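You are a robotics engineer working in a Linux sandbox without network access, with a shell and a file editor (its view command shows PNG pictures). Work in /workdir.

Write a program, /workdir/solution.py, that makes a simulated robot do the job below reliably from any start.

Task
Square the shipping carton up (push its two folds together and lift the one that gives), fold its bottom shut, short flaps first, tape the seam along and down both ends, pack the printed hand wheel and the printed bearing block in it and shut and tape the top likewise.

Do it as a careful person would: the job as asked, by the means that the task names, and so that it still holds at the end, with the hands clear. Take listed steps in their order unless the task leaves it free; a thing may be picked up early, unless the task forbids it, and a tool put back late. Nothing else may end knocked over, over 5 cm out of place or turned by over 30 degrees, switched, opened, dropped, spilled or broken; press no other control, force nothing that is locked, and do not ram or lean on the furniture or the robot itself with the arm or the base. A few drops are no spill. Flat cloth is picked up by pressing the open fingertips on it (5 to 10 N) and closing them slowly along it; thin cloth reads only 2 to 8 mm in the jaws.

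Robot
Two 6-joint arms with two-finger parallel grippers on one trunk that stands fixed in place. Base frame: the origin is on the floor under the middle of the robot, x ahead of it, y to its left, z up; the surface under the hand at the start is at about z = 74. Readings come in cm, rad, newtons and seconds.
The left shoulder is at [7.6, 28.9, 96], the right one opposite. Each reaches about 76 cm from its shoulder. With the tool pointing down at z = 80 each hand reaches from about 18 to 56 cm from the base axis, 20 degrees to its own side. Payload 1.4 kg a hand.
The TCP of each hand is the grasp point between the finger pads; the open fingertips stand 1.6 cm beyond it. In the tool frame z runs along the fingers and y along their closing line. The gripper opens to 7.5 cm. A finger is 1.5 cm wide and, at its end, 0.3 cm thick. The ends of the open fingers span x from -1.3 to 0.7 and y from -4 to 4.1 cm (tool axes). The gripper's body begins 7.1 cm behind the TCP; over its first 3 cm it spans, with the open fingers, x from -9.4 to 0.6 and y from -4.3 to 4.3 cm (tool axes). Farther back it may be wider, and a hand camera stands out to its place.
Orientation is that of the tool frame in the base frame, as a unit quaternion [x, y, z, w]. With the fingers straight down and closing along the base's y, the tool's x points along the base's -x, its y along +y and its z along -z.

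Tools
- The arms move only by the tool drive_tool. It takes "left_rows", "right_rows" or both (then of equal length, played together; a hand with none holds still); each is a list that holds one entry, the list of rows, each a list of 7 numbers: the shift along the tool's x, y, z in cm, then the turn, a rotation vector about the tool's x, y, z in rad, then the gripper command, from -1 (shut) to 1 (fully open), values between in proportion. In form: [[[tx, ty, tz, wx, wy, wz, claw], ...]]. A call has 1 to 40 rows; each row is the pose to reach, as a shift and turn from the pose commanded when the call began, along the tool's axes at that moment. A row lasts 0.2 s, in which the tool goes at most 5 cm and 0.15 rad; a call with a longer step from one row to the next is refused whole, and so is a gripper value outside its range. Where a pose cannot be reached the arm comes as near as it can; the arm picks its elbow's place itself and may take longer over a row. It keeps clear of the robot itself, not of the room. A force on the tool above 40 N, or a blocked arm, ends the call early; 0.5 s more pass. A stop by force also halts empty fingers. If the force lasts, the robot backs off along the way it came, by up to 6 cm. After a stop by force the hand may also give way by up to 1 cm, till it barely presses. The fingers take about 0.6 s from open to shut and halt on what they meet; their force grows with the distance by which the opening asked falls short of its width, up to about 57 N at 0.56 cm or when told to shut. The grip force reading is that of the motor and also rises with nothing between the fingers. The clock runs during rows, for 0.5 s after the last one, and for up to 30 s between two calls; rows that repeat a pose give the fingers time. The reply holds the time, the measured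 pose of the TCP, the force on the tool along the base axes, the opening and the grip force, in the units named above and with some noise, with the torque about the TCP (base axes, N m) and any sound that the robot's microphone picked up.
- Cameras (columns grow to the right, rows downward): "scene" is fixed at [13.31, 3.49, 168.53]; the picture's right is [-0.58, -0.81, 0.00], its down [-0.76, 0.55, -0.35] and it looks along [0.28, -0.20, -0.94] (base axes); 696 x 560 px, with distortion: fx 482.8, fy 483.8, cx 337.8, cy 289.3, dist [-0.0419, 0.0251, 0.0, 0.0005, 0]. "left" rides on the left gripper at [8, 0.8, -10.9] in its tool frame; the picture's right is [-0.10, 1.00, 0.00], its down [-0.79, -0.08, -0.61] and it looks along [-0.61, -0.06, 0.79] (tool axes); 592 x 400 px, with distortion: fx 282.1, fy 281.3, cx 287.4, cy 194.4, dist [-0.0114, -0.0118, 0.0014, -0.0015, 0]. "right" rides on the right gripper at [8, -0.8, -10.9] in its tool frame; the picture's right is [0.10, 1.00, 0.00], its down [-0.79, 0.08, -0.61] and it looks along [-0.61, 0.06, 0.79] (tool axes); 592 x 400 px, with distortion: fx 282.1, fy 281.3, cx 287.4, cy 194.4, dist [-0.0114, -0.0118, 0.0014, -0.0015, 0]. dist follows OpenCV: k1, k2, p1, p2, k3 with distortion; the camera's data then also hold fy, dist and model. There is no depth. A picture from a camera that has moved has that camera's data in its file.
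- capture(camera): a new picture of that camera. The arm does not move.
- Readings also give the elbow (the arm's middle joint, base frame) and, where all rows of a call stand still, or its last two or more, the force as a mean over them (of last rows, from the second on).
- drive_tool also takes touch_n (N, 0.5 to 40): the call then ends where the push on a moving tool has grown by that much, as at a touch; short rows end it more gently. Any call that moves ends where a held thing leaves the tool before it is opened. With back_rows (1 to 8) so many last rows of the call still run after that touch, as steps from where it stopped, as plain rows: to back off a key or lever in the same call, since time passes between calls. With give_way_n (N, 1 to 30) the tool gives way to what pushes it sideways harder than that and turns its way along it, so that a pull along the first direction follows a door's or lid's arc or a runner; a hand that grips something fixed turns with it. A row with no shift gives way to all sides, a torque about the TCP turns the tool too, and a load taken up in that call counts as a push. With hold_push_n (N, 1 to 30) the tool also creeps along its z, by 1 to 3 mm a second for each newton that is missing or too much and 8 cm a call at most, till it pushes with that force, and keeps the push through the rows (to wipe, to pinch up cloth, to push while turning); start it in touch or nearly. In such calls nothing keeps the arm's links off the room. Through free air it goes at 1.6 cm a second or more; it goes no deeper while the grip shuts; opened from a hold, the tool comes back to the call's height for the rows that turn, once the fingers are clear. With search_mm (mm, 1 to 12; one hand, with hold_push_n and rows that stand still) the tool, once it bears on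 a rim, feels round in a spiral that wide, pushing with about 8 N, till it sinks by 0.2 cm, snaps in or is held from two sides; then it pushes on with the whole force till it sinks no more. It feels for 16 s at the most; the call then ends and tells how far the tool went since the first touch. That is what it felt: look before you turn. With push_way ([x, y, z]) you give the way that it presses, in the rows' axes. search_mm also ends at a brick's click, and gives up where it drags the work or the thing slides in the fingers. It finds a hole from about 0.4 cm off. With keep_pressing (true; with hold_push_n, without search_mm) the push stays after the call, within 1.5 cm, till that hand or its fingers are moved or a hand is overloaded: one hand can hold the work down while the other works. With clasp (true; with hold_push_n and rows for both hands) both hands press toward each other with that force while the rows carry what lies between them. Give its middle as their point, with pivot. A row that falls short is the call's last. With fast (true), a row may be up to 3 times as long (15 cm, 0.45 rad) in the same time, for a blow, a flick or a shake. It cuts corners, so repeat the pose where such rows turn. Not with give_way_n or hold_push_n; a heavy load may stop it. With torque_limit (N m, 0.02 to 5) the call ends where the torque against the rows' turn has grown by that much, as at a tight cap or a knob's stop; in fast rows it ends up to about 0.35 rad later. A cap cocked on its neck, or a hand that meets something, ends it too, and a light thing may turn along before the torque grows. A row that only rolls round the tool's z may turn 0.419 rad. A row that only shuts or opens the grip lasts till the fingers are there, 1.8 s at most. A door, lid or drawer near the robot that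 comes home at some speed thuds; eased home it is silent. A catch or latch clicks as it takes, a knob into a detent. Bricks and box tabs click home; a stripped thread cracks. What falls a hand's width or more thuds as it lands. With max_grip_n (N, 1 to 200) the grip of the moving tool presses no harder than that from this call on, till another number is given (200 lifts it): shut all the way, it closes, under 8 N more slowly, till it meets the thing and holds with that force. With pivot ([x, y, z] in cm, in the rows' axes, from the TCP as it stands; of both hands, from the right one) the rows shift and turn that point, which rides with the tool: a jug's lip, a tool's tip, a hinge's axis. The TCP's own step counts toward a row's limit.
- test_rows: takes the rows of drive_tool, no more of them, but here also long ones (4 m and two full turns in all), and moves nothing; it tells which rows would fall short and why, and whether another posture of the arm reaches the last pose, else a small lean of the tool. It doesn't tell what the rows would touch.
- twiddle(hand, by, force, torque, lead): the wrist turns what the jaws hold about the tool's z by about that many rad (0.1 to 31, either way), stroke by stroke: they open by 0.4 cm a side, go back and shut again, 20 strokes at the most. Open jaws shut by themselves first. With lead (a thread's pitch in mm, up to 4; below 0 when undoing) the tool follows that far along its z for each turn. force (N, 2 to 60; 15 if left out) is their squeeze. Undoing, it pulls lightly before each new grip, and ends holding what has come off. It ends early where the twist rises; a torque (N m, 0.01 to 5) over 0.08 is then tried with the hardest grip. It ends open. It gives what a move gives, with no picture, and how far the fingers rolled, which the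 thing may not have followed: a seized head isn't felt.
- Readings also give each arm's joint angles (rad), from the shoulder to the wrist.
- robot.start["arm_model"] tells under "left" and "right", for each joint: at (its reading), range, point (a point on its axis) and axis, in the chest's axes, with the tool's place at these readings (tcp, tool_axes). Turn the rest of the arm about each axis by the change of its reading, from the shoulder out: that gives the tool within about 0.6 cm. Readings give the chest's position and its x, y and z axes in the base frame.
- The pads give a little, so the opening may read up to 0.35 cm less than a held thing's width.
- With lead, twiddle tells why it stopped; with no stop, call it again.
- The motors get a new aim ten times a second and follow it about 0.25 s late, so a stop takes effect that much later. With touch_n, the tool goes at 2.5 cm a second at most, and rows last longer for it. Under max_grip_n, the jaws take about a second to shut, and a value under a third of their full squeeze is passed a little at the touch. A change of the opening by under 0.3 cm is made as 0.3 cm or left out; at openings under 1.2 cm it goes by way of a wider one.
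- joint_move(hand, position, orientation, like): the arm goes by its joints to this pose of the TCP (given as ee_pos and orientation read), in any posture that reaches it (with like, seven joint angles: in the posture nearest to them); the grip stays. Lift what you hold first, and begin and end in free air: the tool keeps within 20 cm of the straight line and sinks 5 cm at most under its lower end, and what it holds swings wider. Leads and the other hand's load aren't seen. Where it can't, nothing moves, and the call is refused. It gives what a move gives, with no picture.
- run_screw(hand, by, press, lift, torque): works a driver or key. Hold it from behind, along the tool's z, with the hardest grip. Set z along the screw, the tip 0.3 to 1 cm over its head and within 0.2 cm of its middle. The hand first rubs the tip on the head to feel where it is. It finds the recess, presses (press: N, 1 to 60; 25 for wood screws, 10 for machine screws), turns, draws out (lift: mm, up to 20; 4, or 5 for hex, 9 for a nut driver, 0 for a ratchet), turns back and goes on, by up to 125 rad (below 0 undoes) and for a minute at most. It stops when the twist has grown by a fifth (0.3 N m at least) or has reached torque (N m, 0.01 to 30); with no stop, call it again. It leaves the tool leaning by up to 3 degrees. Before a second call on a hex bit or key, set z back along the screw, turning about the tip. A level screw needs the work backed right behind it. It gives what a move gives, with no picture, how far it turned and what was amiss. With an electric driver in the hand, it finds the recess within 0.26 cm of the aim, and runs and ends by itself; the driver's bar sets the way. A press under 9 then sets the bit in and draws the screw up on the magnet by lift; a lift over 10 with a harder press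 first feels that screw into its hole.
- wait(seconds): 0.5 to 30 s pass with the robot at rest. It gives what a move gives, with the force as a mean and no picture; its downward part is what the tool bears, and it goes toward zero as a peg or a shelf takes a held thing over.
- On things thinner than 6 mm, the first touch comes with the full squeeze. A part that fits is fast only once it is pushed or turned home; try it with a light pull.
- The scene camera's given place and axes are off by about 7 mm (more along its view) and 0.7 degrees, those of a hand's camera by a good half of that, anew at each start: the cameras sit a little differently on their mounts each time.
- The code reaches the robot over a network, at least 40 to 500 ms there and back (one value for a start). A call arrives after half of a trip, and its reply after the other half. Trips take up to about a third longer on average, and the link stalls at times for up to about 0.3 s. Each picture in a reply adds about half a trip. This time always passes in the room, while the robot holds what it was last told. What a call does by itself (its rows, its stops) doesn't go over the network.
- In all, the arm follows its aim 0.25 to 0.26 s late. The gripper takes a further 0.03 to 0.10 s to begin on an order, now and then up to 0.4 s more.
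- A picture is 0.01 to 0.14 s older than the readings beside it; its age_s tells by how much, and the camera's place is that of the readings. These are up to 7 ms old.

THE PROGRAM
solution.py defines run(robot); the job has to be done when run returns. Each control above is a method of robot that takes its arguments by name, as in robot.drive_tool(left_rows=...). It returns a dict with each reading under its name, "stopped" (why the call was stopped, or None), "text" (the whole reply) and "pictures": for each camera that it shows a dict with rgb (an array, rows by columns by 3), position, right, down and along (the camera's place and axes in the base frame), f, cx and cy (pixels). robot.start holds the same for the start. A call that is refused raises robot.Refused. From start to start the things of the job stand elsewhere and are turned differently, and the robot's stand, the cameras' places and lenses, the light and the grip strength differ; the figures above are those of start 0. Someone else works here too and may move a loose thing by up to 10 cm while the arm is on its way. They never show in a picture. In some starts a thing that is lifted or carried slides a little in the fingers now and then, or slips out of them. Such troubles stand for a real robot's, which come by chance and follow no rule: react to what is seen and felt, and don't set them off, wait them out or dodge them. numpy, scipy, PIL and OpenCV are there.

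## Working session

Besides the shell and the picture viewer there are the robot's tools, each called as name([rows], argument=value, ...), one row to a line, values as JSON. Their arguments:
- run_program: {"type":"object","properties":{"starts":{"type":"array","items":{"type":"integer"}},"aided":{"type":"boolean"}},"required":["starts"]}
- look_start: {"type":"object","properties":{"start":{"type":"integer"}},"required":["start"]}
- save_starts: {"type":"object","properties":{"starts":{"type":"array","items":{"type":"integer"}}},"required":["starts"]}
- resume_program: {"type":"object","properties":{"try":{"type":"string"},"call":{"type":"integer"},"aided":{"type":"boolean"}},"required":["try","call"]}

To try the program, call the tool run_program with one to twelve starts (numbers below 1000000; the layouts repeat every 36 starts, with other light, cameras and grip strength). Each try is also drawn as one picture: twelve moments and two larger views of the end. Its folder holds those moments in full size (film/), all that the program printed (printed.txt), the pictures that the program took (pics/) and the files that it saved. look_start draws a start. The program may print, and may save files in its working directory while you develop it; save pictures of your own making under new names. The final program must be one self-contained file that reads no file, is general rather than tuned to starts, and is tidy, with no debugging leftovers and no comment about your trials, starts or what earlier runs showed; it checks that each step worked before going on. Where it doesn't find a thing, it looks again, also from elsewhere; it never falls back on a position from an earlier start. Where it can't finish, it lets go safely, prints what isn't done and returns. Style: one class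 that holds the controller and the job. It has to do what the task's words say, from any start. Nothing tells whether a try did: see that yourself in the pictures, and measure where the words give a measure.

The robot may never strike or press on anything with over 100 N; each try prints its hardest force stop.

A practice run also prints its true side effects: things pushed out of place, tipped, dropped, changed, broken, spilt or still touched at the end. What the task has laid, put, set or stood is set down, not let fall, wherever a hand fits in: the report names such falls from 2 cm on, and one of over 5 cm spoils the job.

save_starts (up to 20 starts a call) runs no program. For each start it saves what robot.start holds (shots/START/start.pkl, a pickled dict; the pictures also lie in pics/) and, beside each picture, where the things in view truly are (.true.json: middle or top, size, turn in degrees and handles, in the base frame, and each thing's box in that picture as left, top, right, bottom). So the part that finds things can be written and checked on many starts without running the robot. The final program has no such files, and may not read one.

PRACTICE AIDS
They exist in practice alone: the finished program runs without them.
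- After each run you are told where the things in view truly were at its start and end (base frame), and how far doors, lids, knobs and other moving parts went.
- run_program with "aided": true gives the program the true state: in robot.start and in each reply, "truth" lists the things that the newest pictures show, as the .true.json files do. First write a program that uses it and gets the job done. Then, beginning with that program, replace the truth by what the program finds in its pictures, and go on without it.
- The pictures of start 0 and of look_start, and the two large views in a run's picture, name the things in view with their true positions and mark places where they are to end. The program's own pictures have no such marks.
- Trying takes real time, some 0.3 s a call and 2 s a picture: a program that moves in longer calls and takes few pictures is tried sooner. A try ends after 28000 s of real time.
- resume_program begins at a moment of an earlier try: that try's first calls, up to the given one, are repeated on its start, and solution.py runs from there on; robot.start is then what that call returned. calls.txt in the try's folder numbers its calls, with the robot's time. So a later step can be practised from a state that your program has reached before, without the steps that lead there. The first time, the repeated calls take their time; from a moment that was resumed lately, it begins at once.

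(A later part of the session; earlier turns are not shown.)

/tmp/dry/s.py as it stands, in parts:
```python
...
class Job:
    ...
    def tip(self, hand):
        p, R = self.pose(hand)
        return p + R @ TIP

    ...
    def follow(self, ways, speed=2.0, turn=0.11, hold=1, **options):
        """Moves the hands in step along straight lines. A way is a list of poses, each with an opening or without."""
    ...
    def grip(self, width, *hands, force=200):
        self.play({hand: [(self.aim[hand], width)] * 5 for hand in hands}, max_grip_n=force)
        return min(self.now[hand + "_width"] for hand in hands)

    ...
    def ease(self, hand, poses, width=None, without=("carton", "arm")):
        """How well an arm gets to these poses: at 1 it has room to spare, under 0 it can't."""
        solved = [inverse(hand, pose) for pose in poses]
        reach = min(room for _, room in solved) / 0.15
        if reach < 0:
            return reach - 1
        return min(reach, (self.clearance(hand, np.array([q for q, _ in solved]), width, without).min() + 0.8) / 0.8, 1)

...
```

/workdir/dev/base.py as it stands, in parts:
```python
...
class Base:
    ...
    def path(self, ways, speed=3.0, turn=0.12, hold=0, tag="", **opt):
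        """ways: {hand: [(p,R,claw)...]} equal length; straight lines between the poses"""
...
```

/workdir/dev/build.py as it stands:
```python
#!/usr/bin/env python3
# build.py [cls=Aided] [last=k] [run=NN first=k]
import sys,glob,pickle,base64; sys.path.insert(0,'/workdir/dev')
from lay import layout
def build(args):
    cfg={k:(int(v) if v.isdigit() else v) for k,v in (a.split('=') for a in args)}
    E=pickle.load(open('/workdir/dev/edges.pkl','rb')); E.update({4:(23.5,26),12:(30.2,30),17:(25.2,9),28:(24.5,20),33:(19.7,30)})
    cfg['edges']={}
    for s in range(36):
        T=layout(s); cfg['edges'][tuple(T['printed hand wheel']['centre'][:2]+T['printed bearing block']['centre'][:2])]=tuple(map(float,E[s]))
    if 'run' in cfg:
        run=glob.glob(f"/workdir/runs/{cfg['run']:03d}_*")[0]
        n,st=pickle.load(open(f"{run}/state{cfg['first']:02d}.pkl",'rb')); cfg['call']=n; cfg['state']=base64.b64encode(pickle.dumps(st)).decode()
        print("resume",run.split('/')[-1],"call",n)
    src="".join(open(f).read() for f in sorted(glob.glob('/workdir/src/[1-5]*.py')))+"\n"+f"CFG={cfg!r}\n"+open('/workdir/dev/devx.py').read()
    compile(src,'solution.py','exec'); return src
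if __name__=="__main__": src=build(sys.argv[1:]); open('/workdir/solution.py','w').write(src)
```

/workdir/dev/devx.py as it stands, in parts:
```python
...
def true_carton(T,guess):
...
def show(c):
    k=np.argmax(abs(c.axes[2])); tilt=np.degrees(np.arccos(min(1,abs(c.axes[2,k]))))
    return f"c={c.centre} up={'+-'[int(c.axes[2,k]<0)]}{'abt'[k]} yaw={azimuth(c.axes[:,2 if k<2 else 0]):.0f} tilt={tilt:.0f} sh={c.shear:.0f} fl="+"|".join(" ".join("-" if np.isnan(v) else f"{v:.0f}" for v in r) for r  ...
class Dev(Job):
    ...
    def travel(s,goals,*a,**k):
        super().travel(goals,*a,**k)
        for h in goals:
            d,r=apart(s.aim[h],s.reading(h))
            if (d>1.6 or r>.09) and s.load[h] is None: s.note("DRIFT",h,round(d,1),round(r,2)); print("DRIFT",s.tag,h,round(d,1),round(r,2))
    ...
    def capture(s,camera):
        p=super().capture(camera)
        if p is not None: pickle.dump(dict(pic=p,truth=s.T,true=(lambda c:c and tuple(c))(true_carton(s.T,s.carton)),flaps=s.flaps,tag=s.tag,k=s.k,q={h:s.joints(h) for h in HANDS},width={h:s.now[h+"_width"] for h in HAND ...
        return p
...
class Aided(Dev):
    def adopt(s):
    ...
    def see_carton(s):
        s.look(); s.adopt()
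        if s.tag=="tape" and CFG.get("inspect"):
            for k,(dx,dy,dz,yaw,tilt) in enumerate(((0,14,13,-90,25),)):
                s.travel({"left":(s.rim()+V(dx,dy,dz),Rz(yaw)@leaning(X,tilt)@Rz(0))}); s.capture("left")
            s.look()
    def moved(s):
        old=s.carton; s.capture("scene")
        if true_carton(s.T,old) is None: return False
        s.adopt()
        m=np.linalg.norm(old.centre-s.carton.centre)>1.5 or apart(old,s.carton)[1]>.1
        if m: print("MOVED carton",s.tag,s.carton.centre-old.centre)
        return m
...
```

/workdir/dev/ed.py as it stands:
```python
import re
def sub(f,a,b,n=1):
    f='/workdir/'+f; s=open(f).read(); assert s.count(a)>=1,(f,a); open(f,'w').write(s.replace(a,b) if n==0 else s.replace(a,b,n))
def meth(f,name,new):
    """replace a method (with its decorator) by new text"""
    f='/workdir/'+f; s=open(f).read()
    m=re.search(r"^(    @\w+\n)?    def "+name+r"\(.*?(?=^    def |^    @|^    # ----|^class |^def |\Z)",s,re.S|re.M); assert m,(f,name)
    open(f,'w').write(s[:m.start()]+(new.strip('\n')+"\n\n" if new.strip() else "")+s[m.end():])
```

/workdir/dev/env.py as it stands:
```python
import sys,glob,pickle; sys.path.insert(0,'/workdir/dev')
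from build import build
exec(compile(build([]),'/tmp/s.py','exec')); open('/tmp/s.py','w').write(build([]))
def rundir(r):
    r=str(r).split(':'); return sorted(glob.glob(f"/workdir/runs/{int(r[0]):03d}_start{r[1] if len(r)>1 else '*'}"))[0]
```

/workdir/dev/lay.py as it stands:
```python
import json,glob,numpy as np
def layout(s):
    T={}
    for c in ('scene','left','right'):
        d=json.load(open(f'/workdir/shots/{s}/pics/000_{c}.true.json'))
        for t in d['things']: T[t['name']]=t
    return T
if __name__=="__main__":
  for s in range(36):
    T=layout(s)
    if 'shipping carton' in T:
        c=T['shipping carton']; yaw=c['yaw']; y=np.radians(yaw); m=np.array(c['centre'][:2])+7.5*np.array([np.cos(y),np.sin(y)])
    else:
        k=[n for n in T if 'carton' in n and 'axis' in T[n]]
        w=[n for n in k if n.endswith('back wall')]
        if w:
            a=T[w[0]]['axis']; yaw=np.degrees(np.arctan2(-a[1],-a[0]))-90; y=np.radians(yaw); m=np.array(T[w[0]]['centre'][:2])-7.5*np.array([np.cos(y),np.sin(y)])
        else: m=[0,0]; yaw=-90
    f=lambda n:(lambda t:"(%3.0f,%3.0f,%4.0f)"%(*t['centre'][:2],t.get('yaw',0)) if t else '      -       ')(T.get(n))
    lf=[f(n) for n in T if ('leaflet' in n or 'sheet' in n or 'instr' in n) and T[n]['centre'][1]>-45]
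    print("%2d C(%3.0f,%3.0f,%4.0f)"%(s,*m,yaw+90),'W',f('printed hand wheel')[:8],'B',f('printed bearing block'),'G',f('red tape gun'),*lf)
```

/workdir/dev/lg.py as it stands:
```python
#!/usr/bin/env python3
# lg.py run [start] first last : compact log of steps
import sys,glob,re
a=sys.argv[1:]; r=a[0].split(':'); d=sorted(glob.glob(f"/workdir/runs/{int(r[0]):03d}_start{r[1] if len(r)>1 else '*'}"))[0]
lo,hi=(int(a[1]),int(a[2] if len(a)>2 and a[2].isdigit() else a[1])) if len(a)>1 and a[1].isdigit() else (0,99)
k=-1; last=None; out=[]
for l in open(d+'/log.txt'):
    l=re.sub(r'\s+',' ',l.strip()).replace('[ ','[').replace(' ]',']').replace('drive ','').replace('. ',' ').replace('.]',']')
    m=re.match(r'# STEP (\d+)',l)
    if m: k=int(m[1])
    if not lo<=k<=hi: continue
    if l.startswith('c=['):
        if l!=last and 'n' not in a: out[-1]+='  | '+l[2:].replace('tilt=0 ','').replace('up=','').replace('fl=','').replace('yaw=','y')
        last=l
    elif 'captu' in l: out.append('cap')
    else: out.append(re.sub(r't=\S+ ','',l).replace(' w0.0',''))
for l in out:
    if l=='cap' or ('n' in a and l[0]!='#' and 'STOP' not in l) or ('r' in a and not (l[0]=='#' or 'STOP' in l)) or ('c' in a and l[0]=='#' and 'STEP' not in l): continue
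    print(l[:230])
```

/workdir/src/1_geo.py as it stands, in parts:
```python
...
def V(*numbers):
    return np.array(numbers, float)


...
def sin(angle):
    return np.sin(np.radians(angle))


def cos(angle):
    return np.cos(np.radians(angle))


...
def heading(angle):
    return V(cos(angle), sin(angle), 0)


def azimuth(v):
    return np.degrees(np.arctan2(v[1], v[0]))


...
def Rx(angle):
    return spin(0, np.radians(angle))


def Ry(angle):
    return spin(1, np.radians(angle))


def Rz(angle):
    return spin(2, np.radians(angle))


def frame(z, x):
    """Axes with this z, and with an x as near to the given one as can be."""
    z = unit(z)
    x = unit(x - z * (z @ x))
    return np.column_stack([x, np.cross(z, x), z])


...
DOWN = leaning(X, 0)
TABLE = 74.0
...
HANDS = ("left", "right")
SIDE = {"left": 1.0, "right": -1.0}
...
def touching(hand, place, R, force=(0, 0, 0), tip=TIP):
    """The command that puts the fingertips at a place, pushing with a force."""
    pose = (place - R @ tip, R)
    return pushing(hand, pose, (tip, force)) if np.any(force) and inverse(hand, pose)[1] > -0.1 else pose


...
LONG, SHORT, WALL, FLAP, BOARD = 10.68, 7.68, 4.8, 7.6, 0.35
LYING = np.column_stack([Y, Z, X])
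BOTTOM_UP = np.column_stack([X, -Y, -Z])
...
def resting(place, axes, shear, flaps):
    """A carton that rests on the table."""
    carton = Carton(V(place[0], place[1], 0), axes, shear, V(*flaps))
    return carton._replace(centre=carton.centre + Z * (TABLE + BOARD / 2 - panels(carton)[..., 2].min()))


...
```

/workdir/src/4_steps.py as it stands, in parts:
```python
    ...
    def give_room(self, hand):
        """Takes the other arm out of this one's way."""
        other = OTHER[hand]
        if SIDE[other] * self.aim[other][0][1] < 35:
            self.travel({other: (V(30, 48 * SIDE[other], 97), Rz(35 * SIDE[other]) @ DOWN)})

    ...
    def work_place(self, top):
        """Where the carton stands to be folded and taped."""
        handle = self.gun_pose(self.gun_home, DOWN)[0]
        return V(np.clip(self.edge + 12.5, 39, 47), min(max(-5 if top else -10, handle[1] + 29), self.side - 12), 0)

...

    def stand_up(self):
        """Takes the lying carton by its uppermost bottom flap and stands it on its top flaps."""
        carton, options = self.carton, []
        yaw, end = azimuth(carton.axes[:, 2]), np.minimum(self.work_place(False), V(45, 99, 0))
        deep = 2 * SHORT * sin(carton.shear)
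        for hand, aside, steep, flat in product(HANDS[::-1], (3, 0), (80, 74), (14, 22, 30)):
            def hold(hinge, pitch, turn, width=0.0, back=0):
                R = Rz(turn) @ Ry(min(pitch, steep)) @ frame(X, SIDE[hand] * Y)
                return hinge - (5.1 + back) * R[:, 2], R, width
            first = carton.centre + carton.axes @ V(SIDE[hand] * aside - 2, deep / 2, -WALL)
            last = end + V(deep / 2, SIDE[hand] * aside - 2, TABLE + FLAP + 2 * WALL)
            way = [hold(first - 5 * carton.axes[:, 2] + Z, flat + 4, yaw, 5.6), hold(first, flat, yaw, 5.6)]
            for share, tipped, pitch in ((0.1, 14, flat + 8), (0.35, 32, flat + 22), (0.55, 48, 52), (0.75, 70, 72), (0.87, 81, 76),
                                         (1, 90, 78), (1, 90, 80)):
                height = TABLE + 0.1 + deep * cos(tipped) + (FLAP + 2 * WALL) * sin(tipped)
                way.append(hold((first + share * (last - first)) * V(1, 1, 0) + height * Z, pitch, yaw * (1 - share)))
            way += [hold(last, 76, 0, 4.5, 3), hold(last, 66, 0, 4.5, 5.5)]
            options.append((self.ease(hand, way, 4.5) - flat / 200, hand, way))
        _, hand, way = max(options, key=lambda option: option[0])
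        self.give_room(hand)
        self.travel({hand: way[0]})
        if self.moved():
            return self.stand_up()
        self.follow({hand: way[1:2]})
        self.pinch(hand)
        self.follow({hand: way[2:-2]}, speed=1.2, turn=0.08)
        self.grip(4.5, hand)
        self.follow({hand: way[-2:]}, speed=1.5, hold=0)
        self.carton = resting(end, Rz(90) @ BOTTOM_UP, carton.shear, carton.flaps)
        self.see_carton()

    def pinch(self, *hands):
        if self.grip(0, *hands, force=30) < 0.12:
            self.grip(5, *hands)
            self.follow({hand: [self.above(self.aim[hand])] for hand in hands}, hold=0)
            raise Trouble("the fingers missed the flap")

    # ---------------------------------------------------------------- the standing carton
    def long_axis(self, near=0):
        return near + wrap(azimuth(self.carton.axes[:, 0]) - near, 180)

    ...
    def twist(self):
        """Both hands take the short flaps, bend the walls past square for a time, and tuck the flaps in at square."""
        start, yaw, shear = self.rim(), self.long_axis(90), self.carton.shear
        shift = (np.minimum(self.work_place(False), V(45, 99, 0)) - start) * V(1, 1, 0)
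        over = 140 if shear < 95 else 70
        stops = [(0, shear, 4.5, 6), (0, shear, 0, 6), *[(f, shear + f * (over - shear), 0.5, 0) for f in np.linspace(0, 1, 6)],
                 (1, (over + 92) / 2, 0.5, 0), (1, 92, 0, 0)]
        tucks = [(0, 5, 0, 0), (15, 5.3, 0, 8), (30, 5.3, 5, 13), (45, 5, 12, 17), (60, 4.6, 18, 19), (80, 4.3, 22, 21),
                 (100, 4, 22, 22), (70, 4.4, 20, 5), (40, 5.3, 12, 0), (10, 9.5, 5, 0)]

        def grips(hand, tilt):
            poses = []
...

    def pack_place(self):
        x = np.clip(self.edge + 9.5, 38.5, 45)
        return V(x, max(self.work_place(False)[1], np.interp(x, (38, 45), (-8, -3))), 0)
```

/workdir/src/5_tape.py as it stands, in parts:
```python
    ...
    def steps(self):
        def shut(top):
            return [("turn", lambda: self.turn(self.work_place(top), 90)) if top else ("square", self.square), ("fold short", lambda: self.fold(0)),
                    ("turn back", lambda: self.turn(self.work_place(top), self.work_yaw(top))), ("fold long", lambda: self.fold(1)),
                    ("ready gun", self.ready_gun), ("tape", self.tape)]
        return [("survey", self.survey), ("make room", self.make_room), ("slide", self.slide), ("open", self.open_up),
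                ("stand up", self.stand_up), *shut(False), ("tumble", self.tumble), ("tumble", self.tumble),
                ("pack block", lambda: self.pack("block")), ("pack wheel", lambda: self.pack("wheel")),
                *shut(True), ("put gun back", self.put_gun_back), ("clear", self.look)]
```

```bash
cd /workdir && python3 dev/lg.py 63 11 11 | cut -c1-250; python3 -c "
import cv2,numpy as np
i=cv2.imread('runs/063_start27/pics/240_scene.png'); print(i.shape); cv2.imwrite('/tmp/a.png',cv2.resize(i,None,fx=1.6,fy=1.6))"
```

```text
# STEP 11 tumble
[199] l19 [44.9 1.6 86.7] F[1 -0.8 -0.6] w5.21 r19 [34.5 -23.1 86.8] F[0 -0.3 1.2] w5.18  | [40.1 -10.7 86.4] -t y-23 sh=89 92 90 94 90|-1 1 0 -
# SEEN c=[40.1 -10.7 86.4] up=-t yaw=-23 tilsh=89 fl=92 90 94 90|-1 1 0 - WANT c=[40.1 -10.7 86.6] up=-t yaw=-23 tilsh=89 fl=90 90|0 0
[201] l8 [44 -1.5 86.8] F[7.2 12.3 -0.7] w5.21 r8 [36.2 -19.7 86.5] F[-5.2 -10.1 -3.4] w5.18  | [40.5 -11.3 86.4] -t y-24 sh=89 92 90 94 90|-1 1 0 -
[202] l33 [40.9 0.5 85.1] F[-0.5 10.3 1.1] w5.21 r33 [37.3 -18.8 84.8] F[-2.8 -8.6 1] w5.18  | [39.4 -9.8 86.4] -t y-12 sh=89 92 90 94 90|-1 1 0 -
[203] l7 [41.5 4.2 85.4] F[-4.4 0 1.3] w5.21 r7 [37.1 -22.2 85.4] F[-1.3 0.1 1.3] w5.18  | [39.3 -9.8 86.4] -t y-11 sh=89 92 90 94 90|-1 1 0 -
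# SEEN c=[39.3 -9.8 86.4] up=-t yaw=-11 tilsh=89 fl=92 90 94 90|-1 1 0 - WANT c=[39 -9 84.9] up=-a yaw=170 tilsh=90 fl=90 90|0 0
(560, 696, 3)
```

View /tmp/a.png

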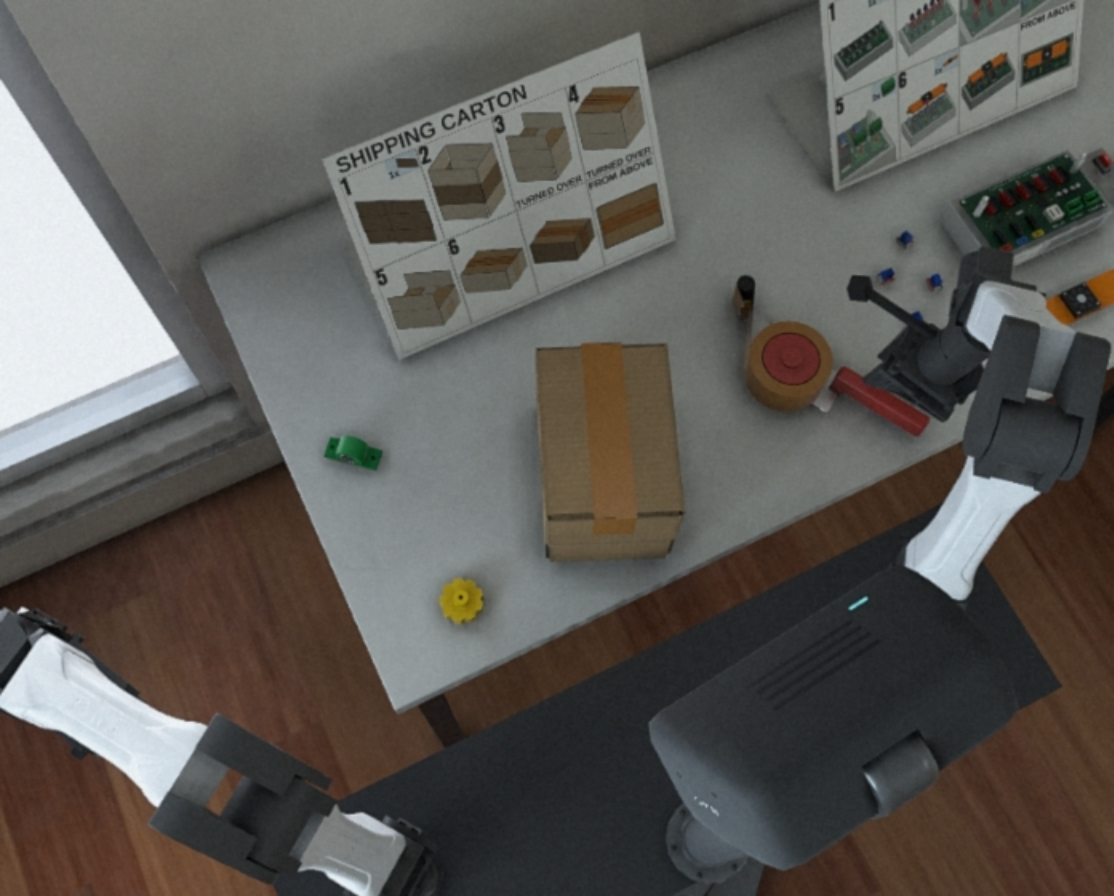

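```bash
cd /workdir && python3 - <<'E'
import sys; sys.path.insert(0,'dev')
from ed import *
sub('dev/build.py',"""    compile(src,""","""    if 'exp' in cfg: src+="\\n"+open(f"/workdir/dev/{cfg['exp']}.py").read()
    compile(src,""")
E
cat > dev/x1.py <<'E'
class Exp(Aided):
    def main(s):
        s.tag="exp"
        def trial(name,slant,width,roll,tip,along,force,pitch=0,lift=3):
            c=s.carton; yaw=s.long_axis()
            def pose(hand,gap,f,up):
                out=SIDE[hand]*heading(90+yaw)
                R=Rz(yaw)@Ry(pitch)@Rz(-SIDE[hand]*slant)@frame(X,-Z)@Rz(roll*SIDE[hand])
                t=V(*tip); 
                if t[1]: t[1]=abs(t[1])*np.sign(R[:,1]@out)
                place=c.centre+along*heading(yaw)+out*(SHORT+BOARD/2+gap)+up*Z
                return (*touching(hand,place,R,-f*out,t),width)
            print(name,[round(s.ease(h,[pose(h,4,0,0),pose(h,0,force,0),pose(h,0,force,3)],width),2) for h in HANDS])
            try:
                s.travel({h:pose(h,3,0,0) for h in HANDS})
                s.follow({h:[pose(h,0.5,0,0),pose(h,0,force,0)] for h in HANDS},speed=.8)
                print("  gap",round((s.tip("left")-s.tip("right"))@heading(90+yaw),2),V(*s.now["left_wrist_force"]),V(*s.now["right_wrist_force"]))
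                s.follow({h:[pose(h,0,force,lift)] for h in HANDS},speed=.8,hold=4)
                s.capture("scene"); print("  ",show(true_carton(s.T,s.carton)))
                s.follow({h:[pose(h,0,force,0),pose(h,3,0,0)] for h in HANDS},speed=.8)
                s.capture("scene"); s.adopt()
            except Trouble as e: print("  T",e)
        trial("shut70",70,0,0,(0,0,1.6),0,6,pitch=20)
        trial("shut70 roll",70,0,90,(0,0,1.6),0,6,pitch=20)
        trial("shut55",55,0,0,(0,0,1.6),0,6,pitch=20)
        trial("pad35",35,7.5,0,(0,3.75,1.6),-8.2,5,pitch=10)
        trial("pad50",50,7.5,0,(0,3.75,1.6),-7.5,5,pitch=10)
E
python3 dev/build.py run=63 first=11 cls=Exp exp=x1
```

```text
resume 063_start27 call 198
```

resume_program(try="063_start27", call=198, aided=true)

```text
start 27: the program ran to its end; ended at 490 s after 0 calls; force stops 0; side effects: none; picture: runs/064_start27/film.png
truly, at the start (base frame, cm): shipping carton middle [43.2, -5.5, 74.2], turned -90.0 degrees; printed hand wheel middle [33.0, 9.2, 75.5], turned 38.0 degrees; shipping carton inside top [39.0, -5.5, 81.8], turned -90.0 degrees; printed bearing block middle [57.3, 16.7, 75.7], turned 49.0 degrees; shipping carton back bottom flap middle [34.6, -20.5, 75.1], turned to 0.0 degrees (shut 90.0, open 0.0); shipping carton front bottom flap middle [34.6, -5.5, 74.2], turned to 0.0 degrees (shut 90.0, open 0.0); shipping carton left bottom flap middle [35.0, -2.5, 74.8], turned to 0.0 degrees (shut 90.0, open 0.0); shipping carton back wall middle [43.2, -20.5, 75.1], turned to 178.0 degrees (shut 90.0, open 0.0); shipping carton left wall middle [43.2, -2.5, 74.8], turned to 2.0 degrees (shut 90.0, open 0.0); shipping carton back top flap middle [51.8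, -20.5, 75.1], turned to 0.0 degrees (shut 90.0, open 0.0); shipping carton front top flap middle [51.8, -5.5, 74.2], turned to 0.0 degrees (shut 90.0, open 0.0); shipping carton left top flap middle [51.4, -2.5, 74.8], turned to 0.0 degrees (shut 90.0, open 0.0); red tape gun middle [46.6, -44.1, 76.9], turned 10.0 degrees
truly, at the end (base frame, cm): shipping carton middle [43.2, -3.5, 86.4], turned 157.0 degrees; printed hand wheel middle [33.2, 12.2, 75.5], turned 5.0 degrees; shipping carton inside top [40.2, -10.6, 90.6], turned 157.0 degrees; printed bearing block middle [57.3, 16.7, 75.7], turned 49.0 degrees; red tape gun middle [39.5, -42.1, 76.9], turned 28.0 degrees; stepper driver middle [41.5, -59.0, 75.1], turned 82.0 degrees; stepper driver middle [37.7, -64.5, 75.1], turned -90.0 degrees; stepper driver middle [48.9, -59.0, 75.1], turned -5.0 degrees; stepper driver middle [45.2, -64.5, 75.1], turned -98.0 degrees; stepper driver middle [52.7, -64.5, 75.1], turned 100.0 degrees; shipping carton back wall middle [37.0, -17.6, 86.4], turned to 91.1 degrees (shut 90.0, open 0.0); shipping carton back bottom flap middle [38.5, -14.1, 91.2], turned to 90.5 degrees (shut 90.0, open 0.0); shipping carton left top flap middle [50.0, -14.8, 78.2], turned to -1.3 degrees (shut 90.0, open 0.0); shipping carton left bottom flap middle [46.5, -13.2, 90.7], turned to 92.5 degrees (shut 90.0, open 0.0); fan mount middle [34.2, -81.0, 74.7], turned -90.0 degrees; control unit middle [48.2, -81.0, 78.6], turned -90.0 degrees
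truly, parts that move: shipping carton back bottom flap turns from 90 (shut) to 0 (open) degrees: 0 at the start, 0 to 90.5 on the way, 90.5 at the end; shipping carton front bottom flap turns from 90 (shut) to 0 (open) degrees: 0 at the start, 0 to 90.5 on the way, 90.4 at the end; shipping carton left bottom flap turns from 90 (shut) to 0 (open) degrees: 0 at the start, 0 to 93.3 on the way, 92.5 at the end; shipping carton back wall turns from 90 (shut) to 0 (open) degrees: 178 at the start, 91.1 to 178 on the way, 91.1 at the end; shipping carton left wall turns from 90 (shut) to 0 (open) degrees: 2 at the start, 2 to 2 on the way, 2 at the end; shipping carton back top flap turns from 90 (shut) to 0 (open) degrees: 0 at the start, -0.1 to 1.4 on the way, 0.1 at the end; shipping carton front top flap turns from 90 (shut) to 0 (open) degrees: 0 at the start, -0.2 to 1.2 on the way, 1 at the end; shipping carton left top flap turns from 90 (shut) to 0 (open) degrees: 0 at the start, -1.3 to 0 on the way, -1.3 at the end
shut70 [1, np.float64(-1.7)]
  T a pose is out of reach
shut70 roll [1, np.float64(-6.1)]
  T a pose is out of reach
shut55 [1, np.float64(-1.41)]
  T a pose is out of reach
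pad35 [np.float64(0.05), np.float64(-4.77)]
  T a pose is out of reach
pad50 [np.float64(0.33), np.float64(-13.72)]
  T a pose is out of reach
```

```bash
cd /workdir && python3 - <<'E'
import sys; sys.path.insert(0,'dev')
from ed import *
meth('src/4_steps.py','tumble','''
    def tip_over(self):
        """Clasps the long walls at their near upper corners, with the pads of the outer fingers, and lays the carton
        on its far wall."""
        carton, yaw = self.carton, self.long_axis()
        end = V(np.clip(self.edge + 17, 44, self.foot - 12), carton.centre[1], 0)
        corner = carton.axes.T @ (Rz(yaw) @ V(2.1 - LONG, 0, WALL - 1.9))
        stops = [(0, 3, 0, 3), (0, 1, 0, 0), (0, 0, 5, 0), *[(f, 0, 5, sin(180 * f) / 2) for f in np.linspace(0.1, 1, 10)],
                 (1, 0, 5, -0.3), (1, 1, 0, 0), (1, 3, 0, 3)]

        def tipped(share):
            axes = Rz(yaw * (1 - share)) @ Ry(90 * share) @ Rz(-yaw) @ carton.axes
            return resting(carton.centre + share * (end - carton.centre), axes, 90, carton.flaps)

        def clasps(hand, pitches):
            poses = []
            for share, gap, force, lift in stops:
                now, way = tipped(share), yaw * (1 - share)
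                outward = SIDE[hand] * heading(90 + way)
                R = Rz(way) @ Ry(-np.interp(share, (0, 1), pitches)) @ Rx(-SIDE[hand] * 33) @ DOWN
                place = now.centre + now.axes @ corner + outward * (SHORT + BOARD / 2 + gap) + lift * Z
                poses.append((*touching(hand, place, R, -force * outward, V(0, SIDE[hand] * 3.75, 1.6)), 7.5))
            return poses
        ways = {hand: max((clasps(hand, pitches) for pitches in product((30, 15, 45), (10, 25, 35))),
                          key=lambda poses: self.ease(hand, poses, 7.5)) for hand in HANDS}
        self.travel({hand: ways[hand][0] for hand in HANDS})
        if self.moved():
            return self.tip_over()
        self.follow({hand: ways[hand][1:3] for hand in HANDS}, speed=0.8)
        self.follow({hand: ways[hand][3:-2] for hand in HANDS}, speed=1)
        self.follow({hand: ways[hand][-2:] for hand in HANDS}, speed=0.8, hold=0)
        self.carton = tipped(1)
        self.see_carton()
''')
sub('src/5_tape.py','("tumble", self.tumble), ("tumble", self.tumble)','("tip over", self.tip_over), ("set upright", self.stand_up)')
E
python3 dev/build.py run=63 first=11 last=11 chunk=4
```

```text
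resume 063_start27 call 198
```

resume_program(try="063_start27", call=198, aided=true)

```text
start 27: the program ran to its end; ended at 517 s after 18 calls; force stops 0; side effects: none; picture: runs/065_start27/film.png
truly, at the start (base frame, cm): shipping carton middle [43.2, -5.5, 74.2], turned -90.0 degrees; printed hand wheel middle [33.0, 9.2, 75.5], turned 38.0 degrees; shipping carton inside top [39.0, -5.5, 81.8], turned -90.0 degrees; printed bearing block middle [57.3, 16.7, 75.7], turned 49.0 degrees; shipping carton back bottom flap middle [34.6, -20.5, 75.1], turned to 0.0 degrees (shut 90.0, open 0.0); shipping carton front bottom flap middle [34.6, -5.5, 74.2], turned to 0.0 degrees (shut 90.0, open 0.0); shipping carton left bottom flap middle [35.0, -2.5, 74.8], turned to 0.0 degrees (shut 90.0, open 0.0); shipping carton back wall middle [43.2, -20.5, 75.1], turned to 178.0 degrees (shut 90.0, open 0.0); shipping carton left wall middle [43.2, -2.5, 74.8], turned to 2.0 degrees (shut 90.0, open 0.0); shipping carton back top flap middle [51.8, -20.5, 75.1], turned to 0.0 degrees (shut 90.0, open 0.0); shipping carton front top flap middle [51.8, -5.5, 74.2], turned to 0.0 degrees (shut 90.0, open 0.0); shipping carton left top flap middle [51.4, -2.5, 74.8], turned to 0.0 degrees (shut 90.0, open 0.0); red tape gun middle [46.6, -44.1, 76.9], turned 10.0 degrees
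truly, at the end (base frame, cm): shipping carton middle [45.2, -3.1, 84.9], turned -94.0 degrees; printed hand wheel middle [33.2, 12.2, 75.5], turned 5.0 degrees; printed bearing block middle [57.3, 16.7, 75.7], turned 49.0 degrees; shipping carton back top flap middle [35.7, -17.9, 84.8], turned to -0.3 degrees (shut 90.0, open 0.0); shipping carton back wall middle [44.3, -18.4, 84.8], turned to 91.1 degrees (shut 90.0, open 0.0); shipping carton right top flap middle [36.5, -10.4, 95.5], turned to 0.2 degrees (shut 90.0, open 0.0); shipping carton right wall middle [44.8, -10.9, 95.5], turned to 88.9 degrees (shut 90.0, open 0.0); shipping carton back bottom flap middle [49.3, -14.9, 84.9], turned to 90.5 degrees (shut 90.0, open 0.0); shipping carton front top flap middle [36.6, -2.6, 84.9], turned to 1.1 degrees (shut 90.0, open 0.0); red tape gun middle [39.5, -42.1, 76.9], turned 28.0 degrees; shipping carton front bottom flap middle [49.8, -7.2, 84.8], turned to 90.3 degrees (shut 90.0, open 0.0); shipping carton left bottom flap middle [49.1, -10.8, 78.0], turned to 91.9 degrees (shut 90.0, open 0.0); shipping carton left top flap middle [36.5, -10.0, 74.2], turned to 1.1 degrees (shut 90.0, open 0.0); shipping carton left wall middle [44.8, -10.5, 74.2], turned to 88.9 degrees (shut 90.0, open 0.0); stepper driver middle [41.5, -59.0, 75.1], turned 82.0 degrees; stepper driver middle [48.9, -59.0, 75.1], turned -5.0 degrees
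truly, parts that move: shipping carton back bottom flap turns from 90 (shut) to 0 (open) degrees: 0 at the start, 0 to 90.5 on the way, 90.5 at the end; shipping carton front bottom flap turns from 90 (shut) to 0 (open) degrees: 0 at the start, 0 to 90.4 on the way, 90.3 at the end; shipping carton left bottom flap turns from 90 (shut) to 0 (open) degrees: 0 at the start, 0 to 92.5 on the way, 91.9 at the end; shipping carton back wall turns from 90 (shut) to 0 (open) degrees: 178 at the start, 91.1 to 178 on the way, 91.1 at the end; shipping carton left wall turns from 90 (shut) to 0 (open) degrees: 2 at the start, 2 to 88.9 on the way, 88.9 at the end; shipping carton back top flap turns from 90 (shut) to 0 (open) degrees: 0 at the start, -0.3 to 0 on the way, -0.3 at the end; shipping carton front top flap turns from 90 (shut) to 0 (open) degrees: 0 at the start, 0 to 1.1 on the way, 1.1 at the end; shipping carton left top flap turns from 90 (shut) to 0 (open) degrees: 0 at the start, 0 to 1.1 on the way, 1.1 at the end
DONE 11 calls 216 t 516.8 real 23
```

```bash
cd /workdir && python3 dev/lg.py 65 11 11 | cut -c1-200
```

```text
# STEP 11 tip over
[199] l21 [33.9 1.1 95.5] F[-0.1 -0.3 -0.4] w7.48 r21 [27.1 -14.7 95.5] F[-1.1 0.7 -0.5] w7.48  | [40.1 -10.5 86.4] -t y-23 sh=89 92 90 94 90|- 1 0 -
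cap  | [40.1 -10.5 86.4] -t y-23 sh=89 92 90 94 90|- - 0 -
# SEEN c=[40.1 -10.5 86.4] up=-t yaw=-23 tilsh=89 fl=92 90 94 90|- - 0 - WANT c=[40.1 -10.7 86.6] up=-t yaw=-23 tilsh=89 fl=90 90|0 0
[201] l4 [33.2 -0.4 93.1] F[0.2 -0.7 1.7] w7.48 r4 [27.8 -13.2 93] F[1 -0.3 0.4] w7.48
[202] l4 [32.6 -1.4 92.8] F[-1.4 5.2 0.3] w7.5 r4 [28.6 -11.6 93.1] F[-3.1 -4.3 0.2] w7.5  | [40.1 -10.9 86.4] -t y-22 sh=89 92 90 94 90|- - 0 -
[203] l3 [32.7 -1.5 92.8] F[4.5 5.9 3.8] w7.5 r3 [28.7 -11.5 92.9] F[-3.9 -9.4 5.1] w7.5  | [40.2 -10.9 86.4] -t y-22 sh=89 92 90 94 90|- - 0 -
[204] l4 [33.5 -2.3 95.8] F[1.1 8.4 -1.6] w7.5 r4 [29.5 -12.3 95.5] F[-3.8 -4.7 -4] w7.5  | [40.3 -11.2 88.1] -t y-22 tilt=9 sh=89 92 90 94 90|- - 0 -
[205] l4 [34.9 -3.1 98.9] F[-0.4 9 -1.4] w7.5 r4 [31.3 -13.3 98.6] F[-4 -6.6 -3.2] w7.5  | [40.6 -11 89.5] -t y-18 tilt=23 sh=89 92 90 94 90|- - 0 -
[206] l4 [36.4 -3.8 101.2] F[-0.8 8.1 -2.4] w7.5 r4 [33.2 -14.2 100.8] F[-4.5 -5 -3] w7.5  | [40.5 -10.8 90.5] -t y-14 tilt=38 sh=89 92 90 94 90|- - 0 -
[207] l4 [39.2 -4.5 102.4] F[1.5 6.5 -0.3] w7.5 r4 [36.7 -15.3 102.2] F[-5.7 -6.4 -3.2] w7.5  | [40.4 -10.5 90.8] -a y168 tilt=28 sh=89 92 90 94 90|- - 0 -
[208] l4 [41.5 -5 102] F[4.9 3.5 2] w7.5 r4 [39.7 -15.9 101.7] F[-5.1 -4.9 -4] w7.5  | [42.5 -10.9 90.3] -a y172 tilt=25 sh=89 92 90 94 90|- - 0 -
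[209] l4 [43.8 -5.3 100.3] F[-5.9 9.8 -3.1] w7.5 r4 [42.4 -16.2 100.1] F[-6.1 -5.2 -2.2] w7.5  | [44.4 -11 88.6] -a y175 tilt=23 sh=89 92 90 94 90|- - 0 -
[210] l4 [45.9 -5.2 98] F[-5.5 9.9 -2.4] w7.5 r4 [45 -16.1 98] F[-5.5 -7.1 -1.5] w7.5  | [45.1 -10.9 86.6] -a y178 tilt=12 sh=89 92 90 94 90|- - 0 -
[211] l4 [46.7 -5.1 96.7] F[3.7 5.1 1.1] w7.5 r4 [45.9 -16 96.6] F[-0.9 -6.1 0.3] w7.5  | [45 -10.8 85.4] -a y179 tilt=5 sh=89 92 90 94 90|- - 0 -
[212] l4 [46.2 -4.2 96.8] F[-4.5 2.3 -3.1] w7.48 r4 [46.3 -17.1 96.6] F[-6.2 0.4 -2.1] w7.48  | [44.8 -10.7 84.8] -a y177 tilt=1 sh=89 92 90 94 90|- - 0 -
[213] l4 [46.4 -2.6 99.1] F[-1.2 -0.7 -1.1] w7.48 r4 [46.4 -18.9 99.1] F[-4 0.5 -1.6] w7.48
[214] l1 [46.3 -2.2 99.7] F[0.6 -1.1 0] w7.48 r1 [46.3 -19.3 99.7] F[-2.8 0.6 -1.2] w7.48
[215] l10 [46.6 19 86] F[-1.8 1.1 0.5] w7.48 r10 [38.1 -30.2 97.8] F[3.6 0.3 0.5] w7.48
cap  | [44.8 -10.7 84.9] -a y177 tilt=1 sh=89 - 90 - 90|1 1 0 -0
# SEEN c=[44.8 -10.7 84.9] up=-a yaw=177 tilsh=89 fl=- 90 - 90|1 1 0 -0 WANT c=[44 -10.7 84.9] up=-a yaw=180 tilsh=90 fl=90 90|0 0
```

```bash
cd /workdir && python3 - <<'E'
import sys; sys.path.insert(0,'dev')
from ed import *
sub('src/4_steps.py',"(1, 0, 5, -0.3), (1, 1, 0, 0), (1, 3, 0, 3)]","(1, 0, 5, -1.3), (1, 1, 0, -1), (1, 3, 0, 3)]")
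meth('src/4_steps.py','stand_up','''
    def stand_up(self):
        """Takes the lying carton by the uppermost flap of its near end and stands it on its far end."""
        carton, options = self.carton, []
        taped = carton.axes[0, 2] < 0
        away = carton.axes[:, 2] * (-1 if taped else 1)
        if taped:
            end, deep, tall, back = self.pack_place(), 2 * LONG, 2 * WALL - 0.4, 0
        else:
            end, deep, tall, back = self.square_place(), 2 * SHORT * sin(carton.shear), FLAP + 2 * WALL, 2
        yaw = azimuth(away)
        for hand, aside, steep, flat in product(HANDS[::-1], (0,) if taped else (3, 0), (80, 74), (14, 22, 30)):
            def hold(hinge, pitch, turn, width=0.0, out=0):
                R = Rz(turn) @ Ry(min(pitch, steep)) @ frame(X, SIDE[hand] * Y)
                return hinge - (5.1 + out) * R[:, 2], R, width
            first = carton.centre + Rz(yaw) @ V(0.4 * taped - WALL, SIDE[hand] * aside - back, deep / 2)
            last = end + V(deep / 2, SIDE[hand] * aside - back, TABLE + tall)
            way = [hold(first - 5 * away + Z, flat + 4, yaw, 5.6), hold(first, flat, yaw, 5.6)]
            for share, tipped, pitch in ((0.1, 14, flat + 8), (0.35, 32, flat + 22), (0.55, 48, 52), (0.75, 70, 72),
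                                         (0.87, 81, 76), (1, 90, 78), (1, 90, 80)):
                height = TABLE + 0.1 + deep * cos(tipped) + tall * sin(tipped)
                way.append(hold((first + share * (last - first)) * V(1, 1, 0) + height * Z, pitch, yaw * (1 - share)))
            way += [hold(last, 76, 0, 4.5, 3), hold(last, 66, 0, 4.5, 5.5)]
            options.append((self.ease(hand, way, 4.5) - flat / 200, hand, way))
        _, hand, way = max(options, key=lambda option: option[0])
        self.give_room(hand)
        self.travel({hand: way[0]})
        if self.moved():
            return self.stand_up()
        self.follow({hand: way[1:2]})
        self.pinch(hand)
        self.follow({hand: way[2:-2]}, speed=1.2, turn=0.08)
        self.grip(4.5, hand)
        self.follow({hand: way[-2:]}, speed=1.5, hold=0)
        self.carton = resting(end, Ry(90) @ Rz(-yaw) @ carton.axes, carton.shear, carton.flaps)
        self.see_carton()
''')
sub('src/4_steps.py',"shift = (np.minimum(self.work_place(False), V(45, 99, 0)) - start)","shift = (self.square_place() - start)")
sub('src/4_steps.py',"    def pack_place(self):","""    def square_place(self):
        return np.minimum(self.work_place(False), V(45, 99, 0))

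    def pack_place(self):""")
E
python3 - <<'E'
exec(open('/workdir/dev/env.py').read())
print(Ry(90)@LYING, Rz(90)@BOTTOM_UP)
E
python3 dev/build.py run=63 first=11 last=14
```

```text
[[ 0.  1.  0.]
 [ 1.  0.  0.]
 [ 0.  0. -1.]] [[ 0.  1.  0.]
 [ 1. -0.  0.]
 [ 0.  0. -1.]]
resume 063_start27 call 198
```

resume_program(try="063_start27", call=198, aided=true)

```text
start 27: the program ran to its end; ended at 595 s after 37 calls; force stops 0; side effects: none; picture: runs/066_start27/film.png
truly, at the start (base frame, cm): shipping carton middle [43.2, -5.5, 74.2], turned -90.0 degrees; printed hand wheel middle [33.0, 9.2, 75.5], turned 38.0 degrees; shipping carton inside top [39.0, -5.5, 81.8], turned -90.0 degrees; printed bearing block middle [57.3, 16.7, 75.7], turned 49.0 degrees; shipping carton back bottom flap middle [34.6, -20.5, 75.1], turned to 0.0 degrees (shut 90.0, open 0.0); shipping carton front bottom flap middle [34.6, -5.5, 74.2], turned to 0.0 degrees (shut 90.0, open 0.0); shipping carton left bottom flap middle [35.0, -2.5, 74.8], turned to 0.0 degrees (shut 90.0, open 0.0); shipping carton back wall middle [43.2, -20.5, 75.1], turned to 178.0 degrees (shut 90.0, open 0.0); shipping carton left wall middle [43.2, -2.5, 74.8], turned to 2.0 degrees (shut 90.0, open 0.0); shipping carton back top flap middle [51.8, -20.5, 75.1], turned to 0.0 degrees (shut 90.0, open 0.0); shipping carton front top flap middle [51.8, -5.5, 74.2], turned to 0.0 degrees (shut 90.0, open 0.0); shipping carton left top flap middle [51.4, -2.5, 74.8], turned to 0.0 degrees (shut 90.0, open 0.0); red tape gun middle [46.6, -44.1, 76.9], turned 10.0 degrees
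truly, at the end (base frame, cm): shipping carton middle [36.4, -0.6, 79.0], turned -2.0 degrees; printed hand wheel middle [39.8, -6.1, 76.2], turned 2.0 degrees; shipping carton inside top [36.2, -8.3, 74.8], turned -2.0 degrees; printed bearing block middle [39.9, -12.2, 76.4], turned -179.0 degrees; shipping carton back top flap middle [36.2, -16.0, 87.6], turned to -0.2 degrees (shut 90.0, open 0.0); shipping carton right top flap middle [47.1, -8.6, 87.2], turned to -1.5 degrees (shut 90.0, open 0.0); shipping carton front top flap middle [36.4, -0.7, 87.6], turned to 0.8 degrees (shut 90.0, open 0.0); shipping carton left top flap middle [25.5, -8.0, 87.2], turned to -1.5 degrees (shut 90.0, open 0.0); shipping carton back wall middle [36.2, -16.0, 79.0], turned to 91.1 degrees (shut 90.0, open 0.0); shipping carton right wall middle [47.0, -8.6, 79.0], turned to 88.9 degrees (shut 90.0, open 0.0); shipping carton left wall middle [25.6, -8.0, 79.0], turned to 88.9 degrees (shut 90.0, open 0.0); shipping carton right bottom flap middle [43.2, -8.6, 74.6], turned to 90.1 degrees (shut 90.0, open 0.0); shipping carton back bottom flap middle [36.3, -12.2, 74.2], turned to 90.4 degrees (shut 90.0, open 0.0); shipping carton front bottom flap middle [36.3, -4.4, 74.2], turned to 90.3 degrees (shut 90.0, open 0.0); shipping carton left bottom flap middle [29.4, -8.0, 74.6], turned to 90.8 degrees (shut 90.0, open 0.0); red tape gun middle [39.5, -42.1, 76.9], turned 28.0 degrees
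truly, parts that move: shipping carton back bottom flap turns from 90 (shut) to 0 (open) degrees: 0 at the start, 0 to 90.5 on the way, 90.4 at the end; shipping carton front bottom flap turns from 90 (shut) to 0 (open) degrees: 0 at the start, 0 to 90.4 on the way, 90.3 at the end; shipping carton left bottom flap turns from 90 (shut) to 0 (open) degrees: 0 at the start, 0 to 92.5 on the way, 90.8 at the end; shipping carton back wall turns from 90 (shut) to 0 (open) degrees: 178 at the start, 91.1 to 178 on the way, 91.1 at the end; shipping carton left wall turns from 90 (shut) to 0 (open) degrees: 2 at the start, 2 to 88.9 on the way, 88.9 at the end; shipping carton back top flap turns from 90 (shut) to 0 (open) degrees: 0 at the start, -0.2 to 0 on the way, -0.2 at the end; shipping carton front top flap turns from 90 (shut) to 0 (open) degrees: 0 at the start, 0 to 1 on the way, 0.8 at the end; shipping carton left top flap turns from 90 (shut) to 0 (open) degrees: 0 at the start, -1.5 to 1.3 on the way, -1.5 at the end
DONE 14 calls 235 t 594.9 real 73
```

```bash
cd /workdir && python3 dev/lg.py 66 11 14 | cut -c1-200
```

```text
# STEP 11 tip over
[199] l21 [33.9 1.2 95.5] F[-0.3 -0.3 -0.4] w7.48 r21 [27.1 -14.7 95.4] F[1.5 1 1.3] w7.48  | [40.1 -10.5 86.4] -t y-23 sh=89 92 90 94 90|- 1 0 -
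cap  | [40.1 -10.5 86.4] -t y-23 sh=89 92 90 94 90|- - 0 -
# SEEN c=[40.1 -10.5 86.4] up=-t yaw=-23 tilsh=89 fl=92 90 94 90|- - 0 - WANT c=[40.1 -10.7 86.6] up=-t yaw=-23 tilsh=89 fl=90 90|0 0
[201] l11 [32.8 -1.6 92.6] F[-2.4 8.3 1.5] w7.5 r11 [28.7 -11.4 92.9] F[-2.8 -7.7 1.2] w7.5  | [40.2 -10.9 86.4] -t y-22 sh=89 92 90 94 90|- - 0 -
[202] l33 [47.2 -5.3 96.1] F[7.2 5.3 5.8] w7.5 r33 [46.4 -16.1 95.8] F[0.7 -6.4 4.2] w7.5  | [45.1 -10.8 85.1] -a y179 tilt=3 sh=89 92 90 94 90|- - 0 -
[203] l10 [46.3 -2.1 99.7] F[-0.5 0 -1.4] w7.48 r10 [46.2 -19.3 99.7] F[-2 -0.5 -2.2] w7.48  | [44.9 -11 84.8] -a y179 tilt=1 sh=89 92 90 94 90|- - 0 -
[204] l10 [46.4 19.2 86.2] F[1.8 0.1 0.7] w7.48 r10 [37.9 -30 97.9] F[1.1 -0.1 -0.5] w7.48
cap  | [44.8 -11 84.8] -a y179 tilt=1 sh=89 - 90 - 90|1 1 0 -0
# SEEN c=[44.8 -11 84.8] up=-a yaw=179 tilsh=89 fl=- 90 - 90|1 1 0 -0 WANT c=[44 -10.7 84.9] up=-a yaw=180 tilsh=90 fl=90 90|0 0
# STEP 12 set upright
[206] l11 [30 48.2 96.8] F[1.1 1.5 -0.3] w7.48
[207] r40 [29.5 -6.2 100.6] F[0 -1.4 -0.5] w7.48
[208] r3 [30.5 -10.8 98.4] F[0 2.5 0.1] w5.57
# SEEN c=[44.8 -11 84.8] up=-a yaw=179 tilsh=89 fl=- 90 - 90|1 1 0 -0 WANT c=[44.8 -11 85] up=-a yaw=179 tilsh=89 fl=90 90|0 0
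[210] r4 [35.5 -10.7 97.1] F[-2 -1.6 0.5] w5.57
[211] r5 [35.5 -10.6 97.5] F[-0.1 0.3 0] w0.31  | [44.6 -11 85.1] -a y178 tilt=3 sh=89 - 90 - 90|1 1 -10 -0
[212] r24 [48.2 -7.5 88.3] F[-4.2 -2.3 0.3] w0.28  | [38.2 -8.1 79.1] +t y179 tilt=1 sh=89 - 90 - 90|1 1 8 -0
[213] r5 [48.2 -7.5 88.3] F[0.9 0 -0.5] w4.48  | [38 -8 79] +t y179 sh=89 - 90 - 90|1 1 1 -0
[214] r4 [44.8 -7.7 92.7] F[3.5 2.8 0.7] w4.48  | [37.5 -8 79] +t y179 sh=89 - 90 - 90|1 1 1 -0
[215] r14 [48 -30 98] F[-2.4 -0.6 -1.7] w4.48  | [37.4 -8 79] +t y179 sh=89 - 90 - 90|1 1 1 -0
cap  | [37.4 -8 79] +t y179 sh=89 92 - 93 90|1 1 1 -0
# SEEN c=[37.4 -8 79] up=+t yaw=179 tilsh=89 fl=92 - 93 90|1 1 1 -0 WANT c=[38.5 -7.6 79] up=+t yaw=180 tilsh=89 fl=90 90|0 0
# STEP 13 pack block
[217] r8 [30 -47.9 96.9] F[2.5 -2 1] w4.48  | [37.5 -8 79] +t y179 sh=89 - - - 90|1 - - -0
[218] l25 [56.7 16 82.5] F[-2.9 1.3 0.5] w7.48  | [37.4 -8 79] +t y179 sh=89 - 90 93 90|- 1 1 -0
[220] l6 [57 16.5 76.6] F[-0.5 0.4 0.1] w7.48
[221] l5 [57.1 16.5 76.6] F[-0.2 -0.5 1.5] w2.52
[222] l4 [56.6 16 82.4] F[1.5 -0.4 -0.6] w2.52
[223] l31 [39.5 -8.1 96.1] F[-3.4 4.4 -1] w2.52  | [37.5 -8 79] +t y179 sh=89 92 90 93 90|1 1 1 -0
[224] l17 [39.6 -11.1 79.8] F[0 0.2 9.7] w2.55  | [36.1 -8.1 79] +t y180 sh=89 92 90 93 90|-1 1 -2 -0
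[225] l5 [39.6 -11.1 79.4] F[0.9 -0.9 1.1] w4.14  | [36.3 -8.4 79] +t y178 sh=89 91 90 91 90|-1 1 -1 -0
[226] l10 [39.6 -7.9 96.1] F[1.2 -1.4 -1.5] w4.14
# STEP 14 pack wheel
[227] l11 [33.1 12.8 82.8] F[1.7 -1 0.9] w7.5  | [36.3 -8.4 79] +t y178 sh=89 91 90 91 90|-1 1 -1 -
[229] l6 [33.3 12.1 76.7] F[-0.6 0.5 1] w7.5
[230] l5 [33.2 12 76.6] F[-0.3 0.3 -0.2] w4.98
[231] l4 [33.2 12.1 82.5] F[0.1 -0.4 -2] w4.98
[232] l15 [39.6 -8 96.3] F[-0.7 1.3 -0.3] w4.98  | [36.3 -8.4 79] +t y178 sh=89 91 90 91 90|-1 1 -1 -0
[233] l17 [39.6 -5.9 78.6] F[-4.6 7.5 -0.3] w4.98  | [36.4 -8.3 79] +t y178 sh=89 91 90 91 90|-1 1 -2 -0
[234] l5 [39.6 -5.9 78.6] F[-1 1.3 0] w6.58  | [36.4 -8.3 79] +t y178 sh=89 91 90 90 90|-1 1 -2 -0
[235] l10 [39.5 -8 95.9] F[0.5 -0.1 -0.4] w6.58  | [36.3 -8.3 79] +t y178 sh=89 91 90 90 90|-2 1 -2 -0
```

```bash
cd /workdir && python3 dev/build.py run=66 first=15
```

```text
resume 066_start27 call 235
```

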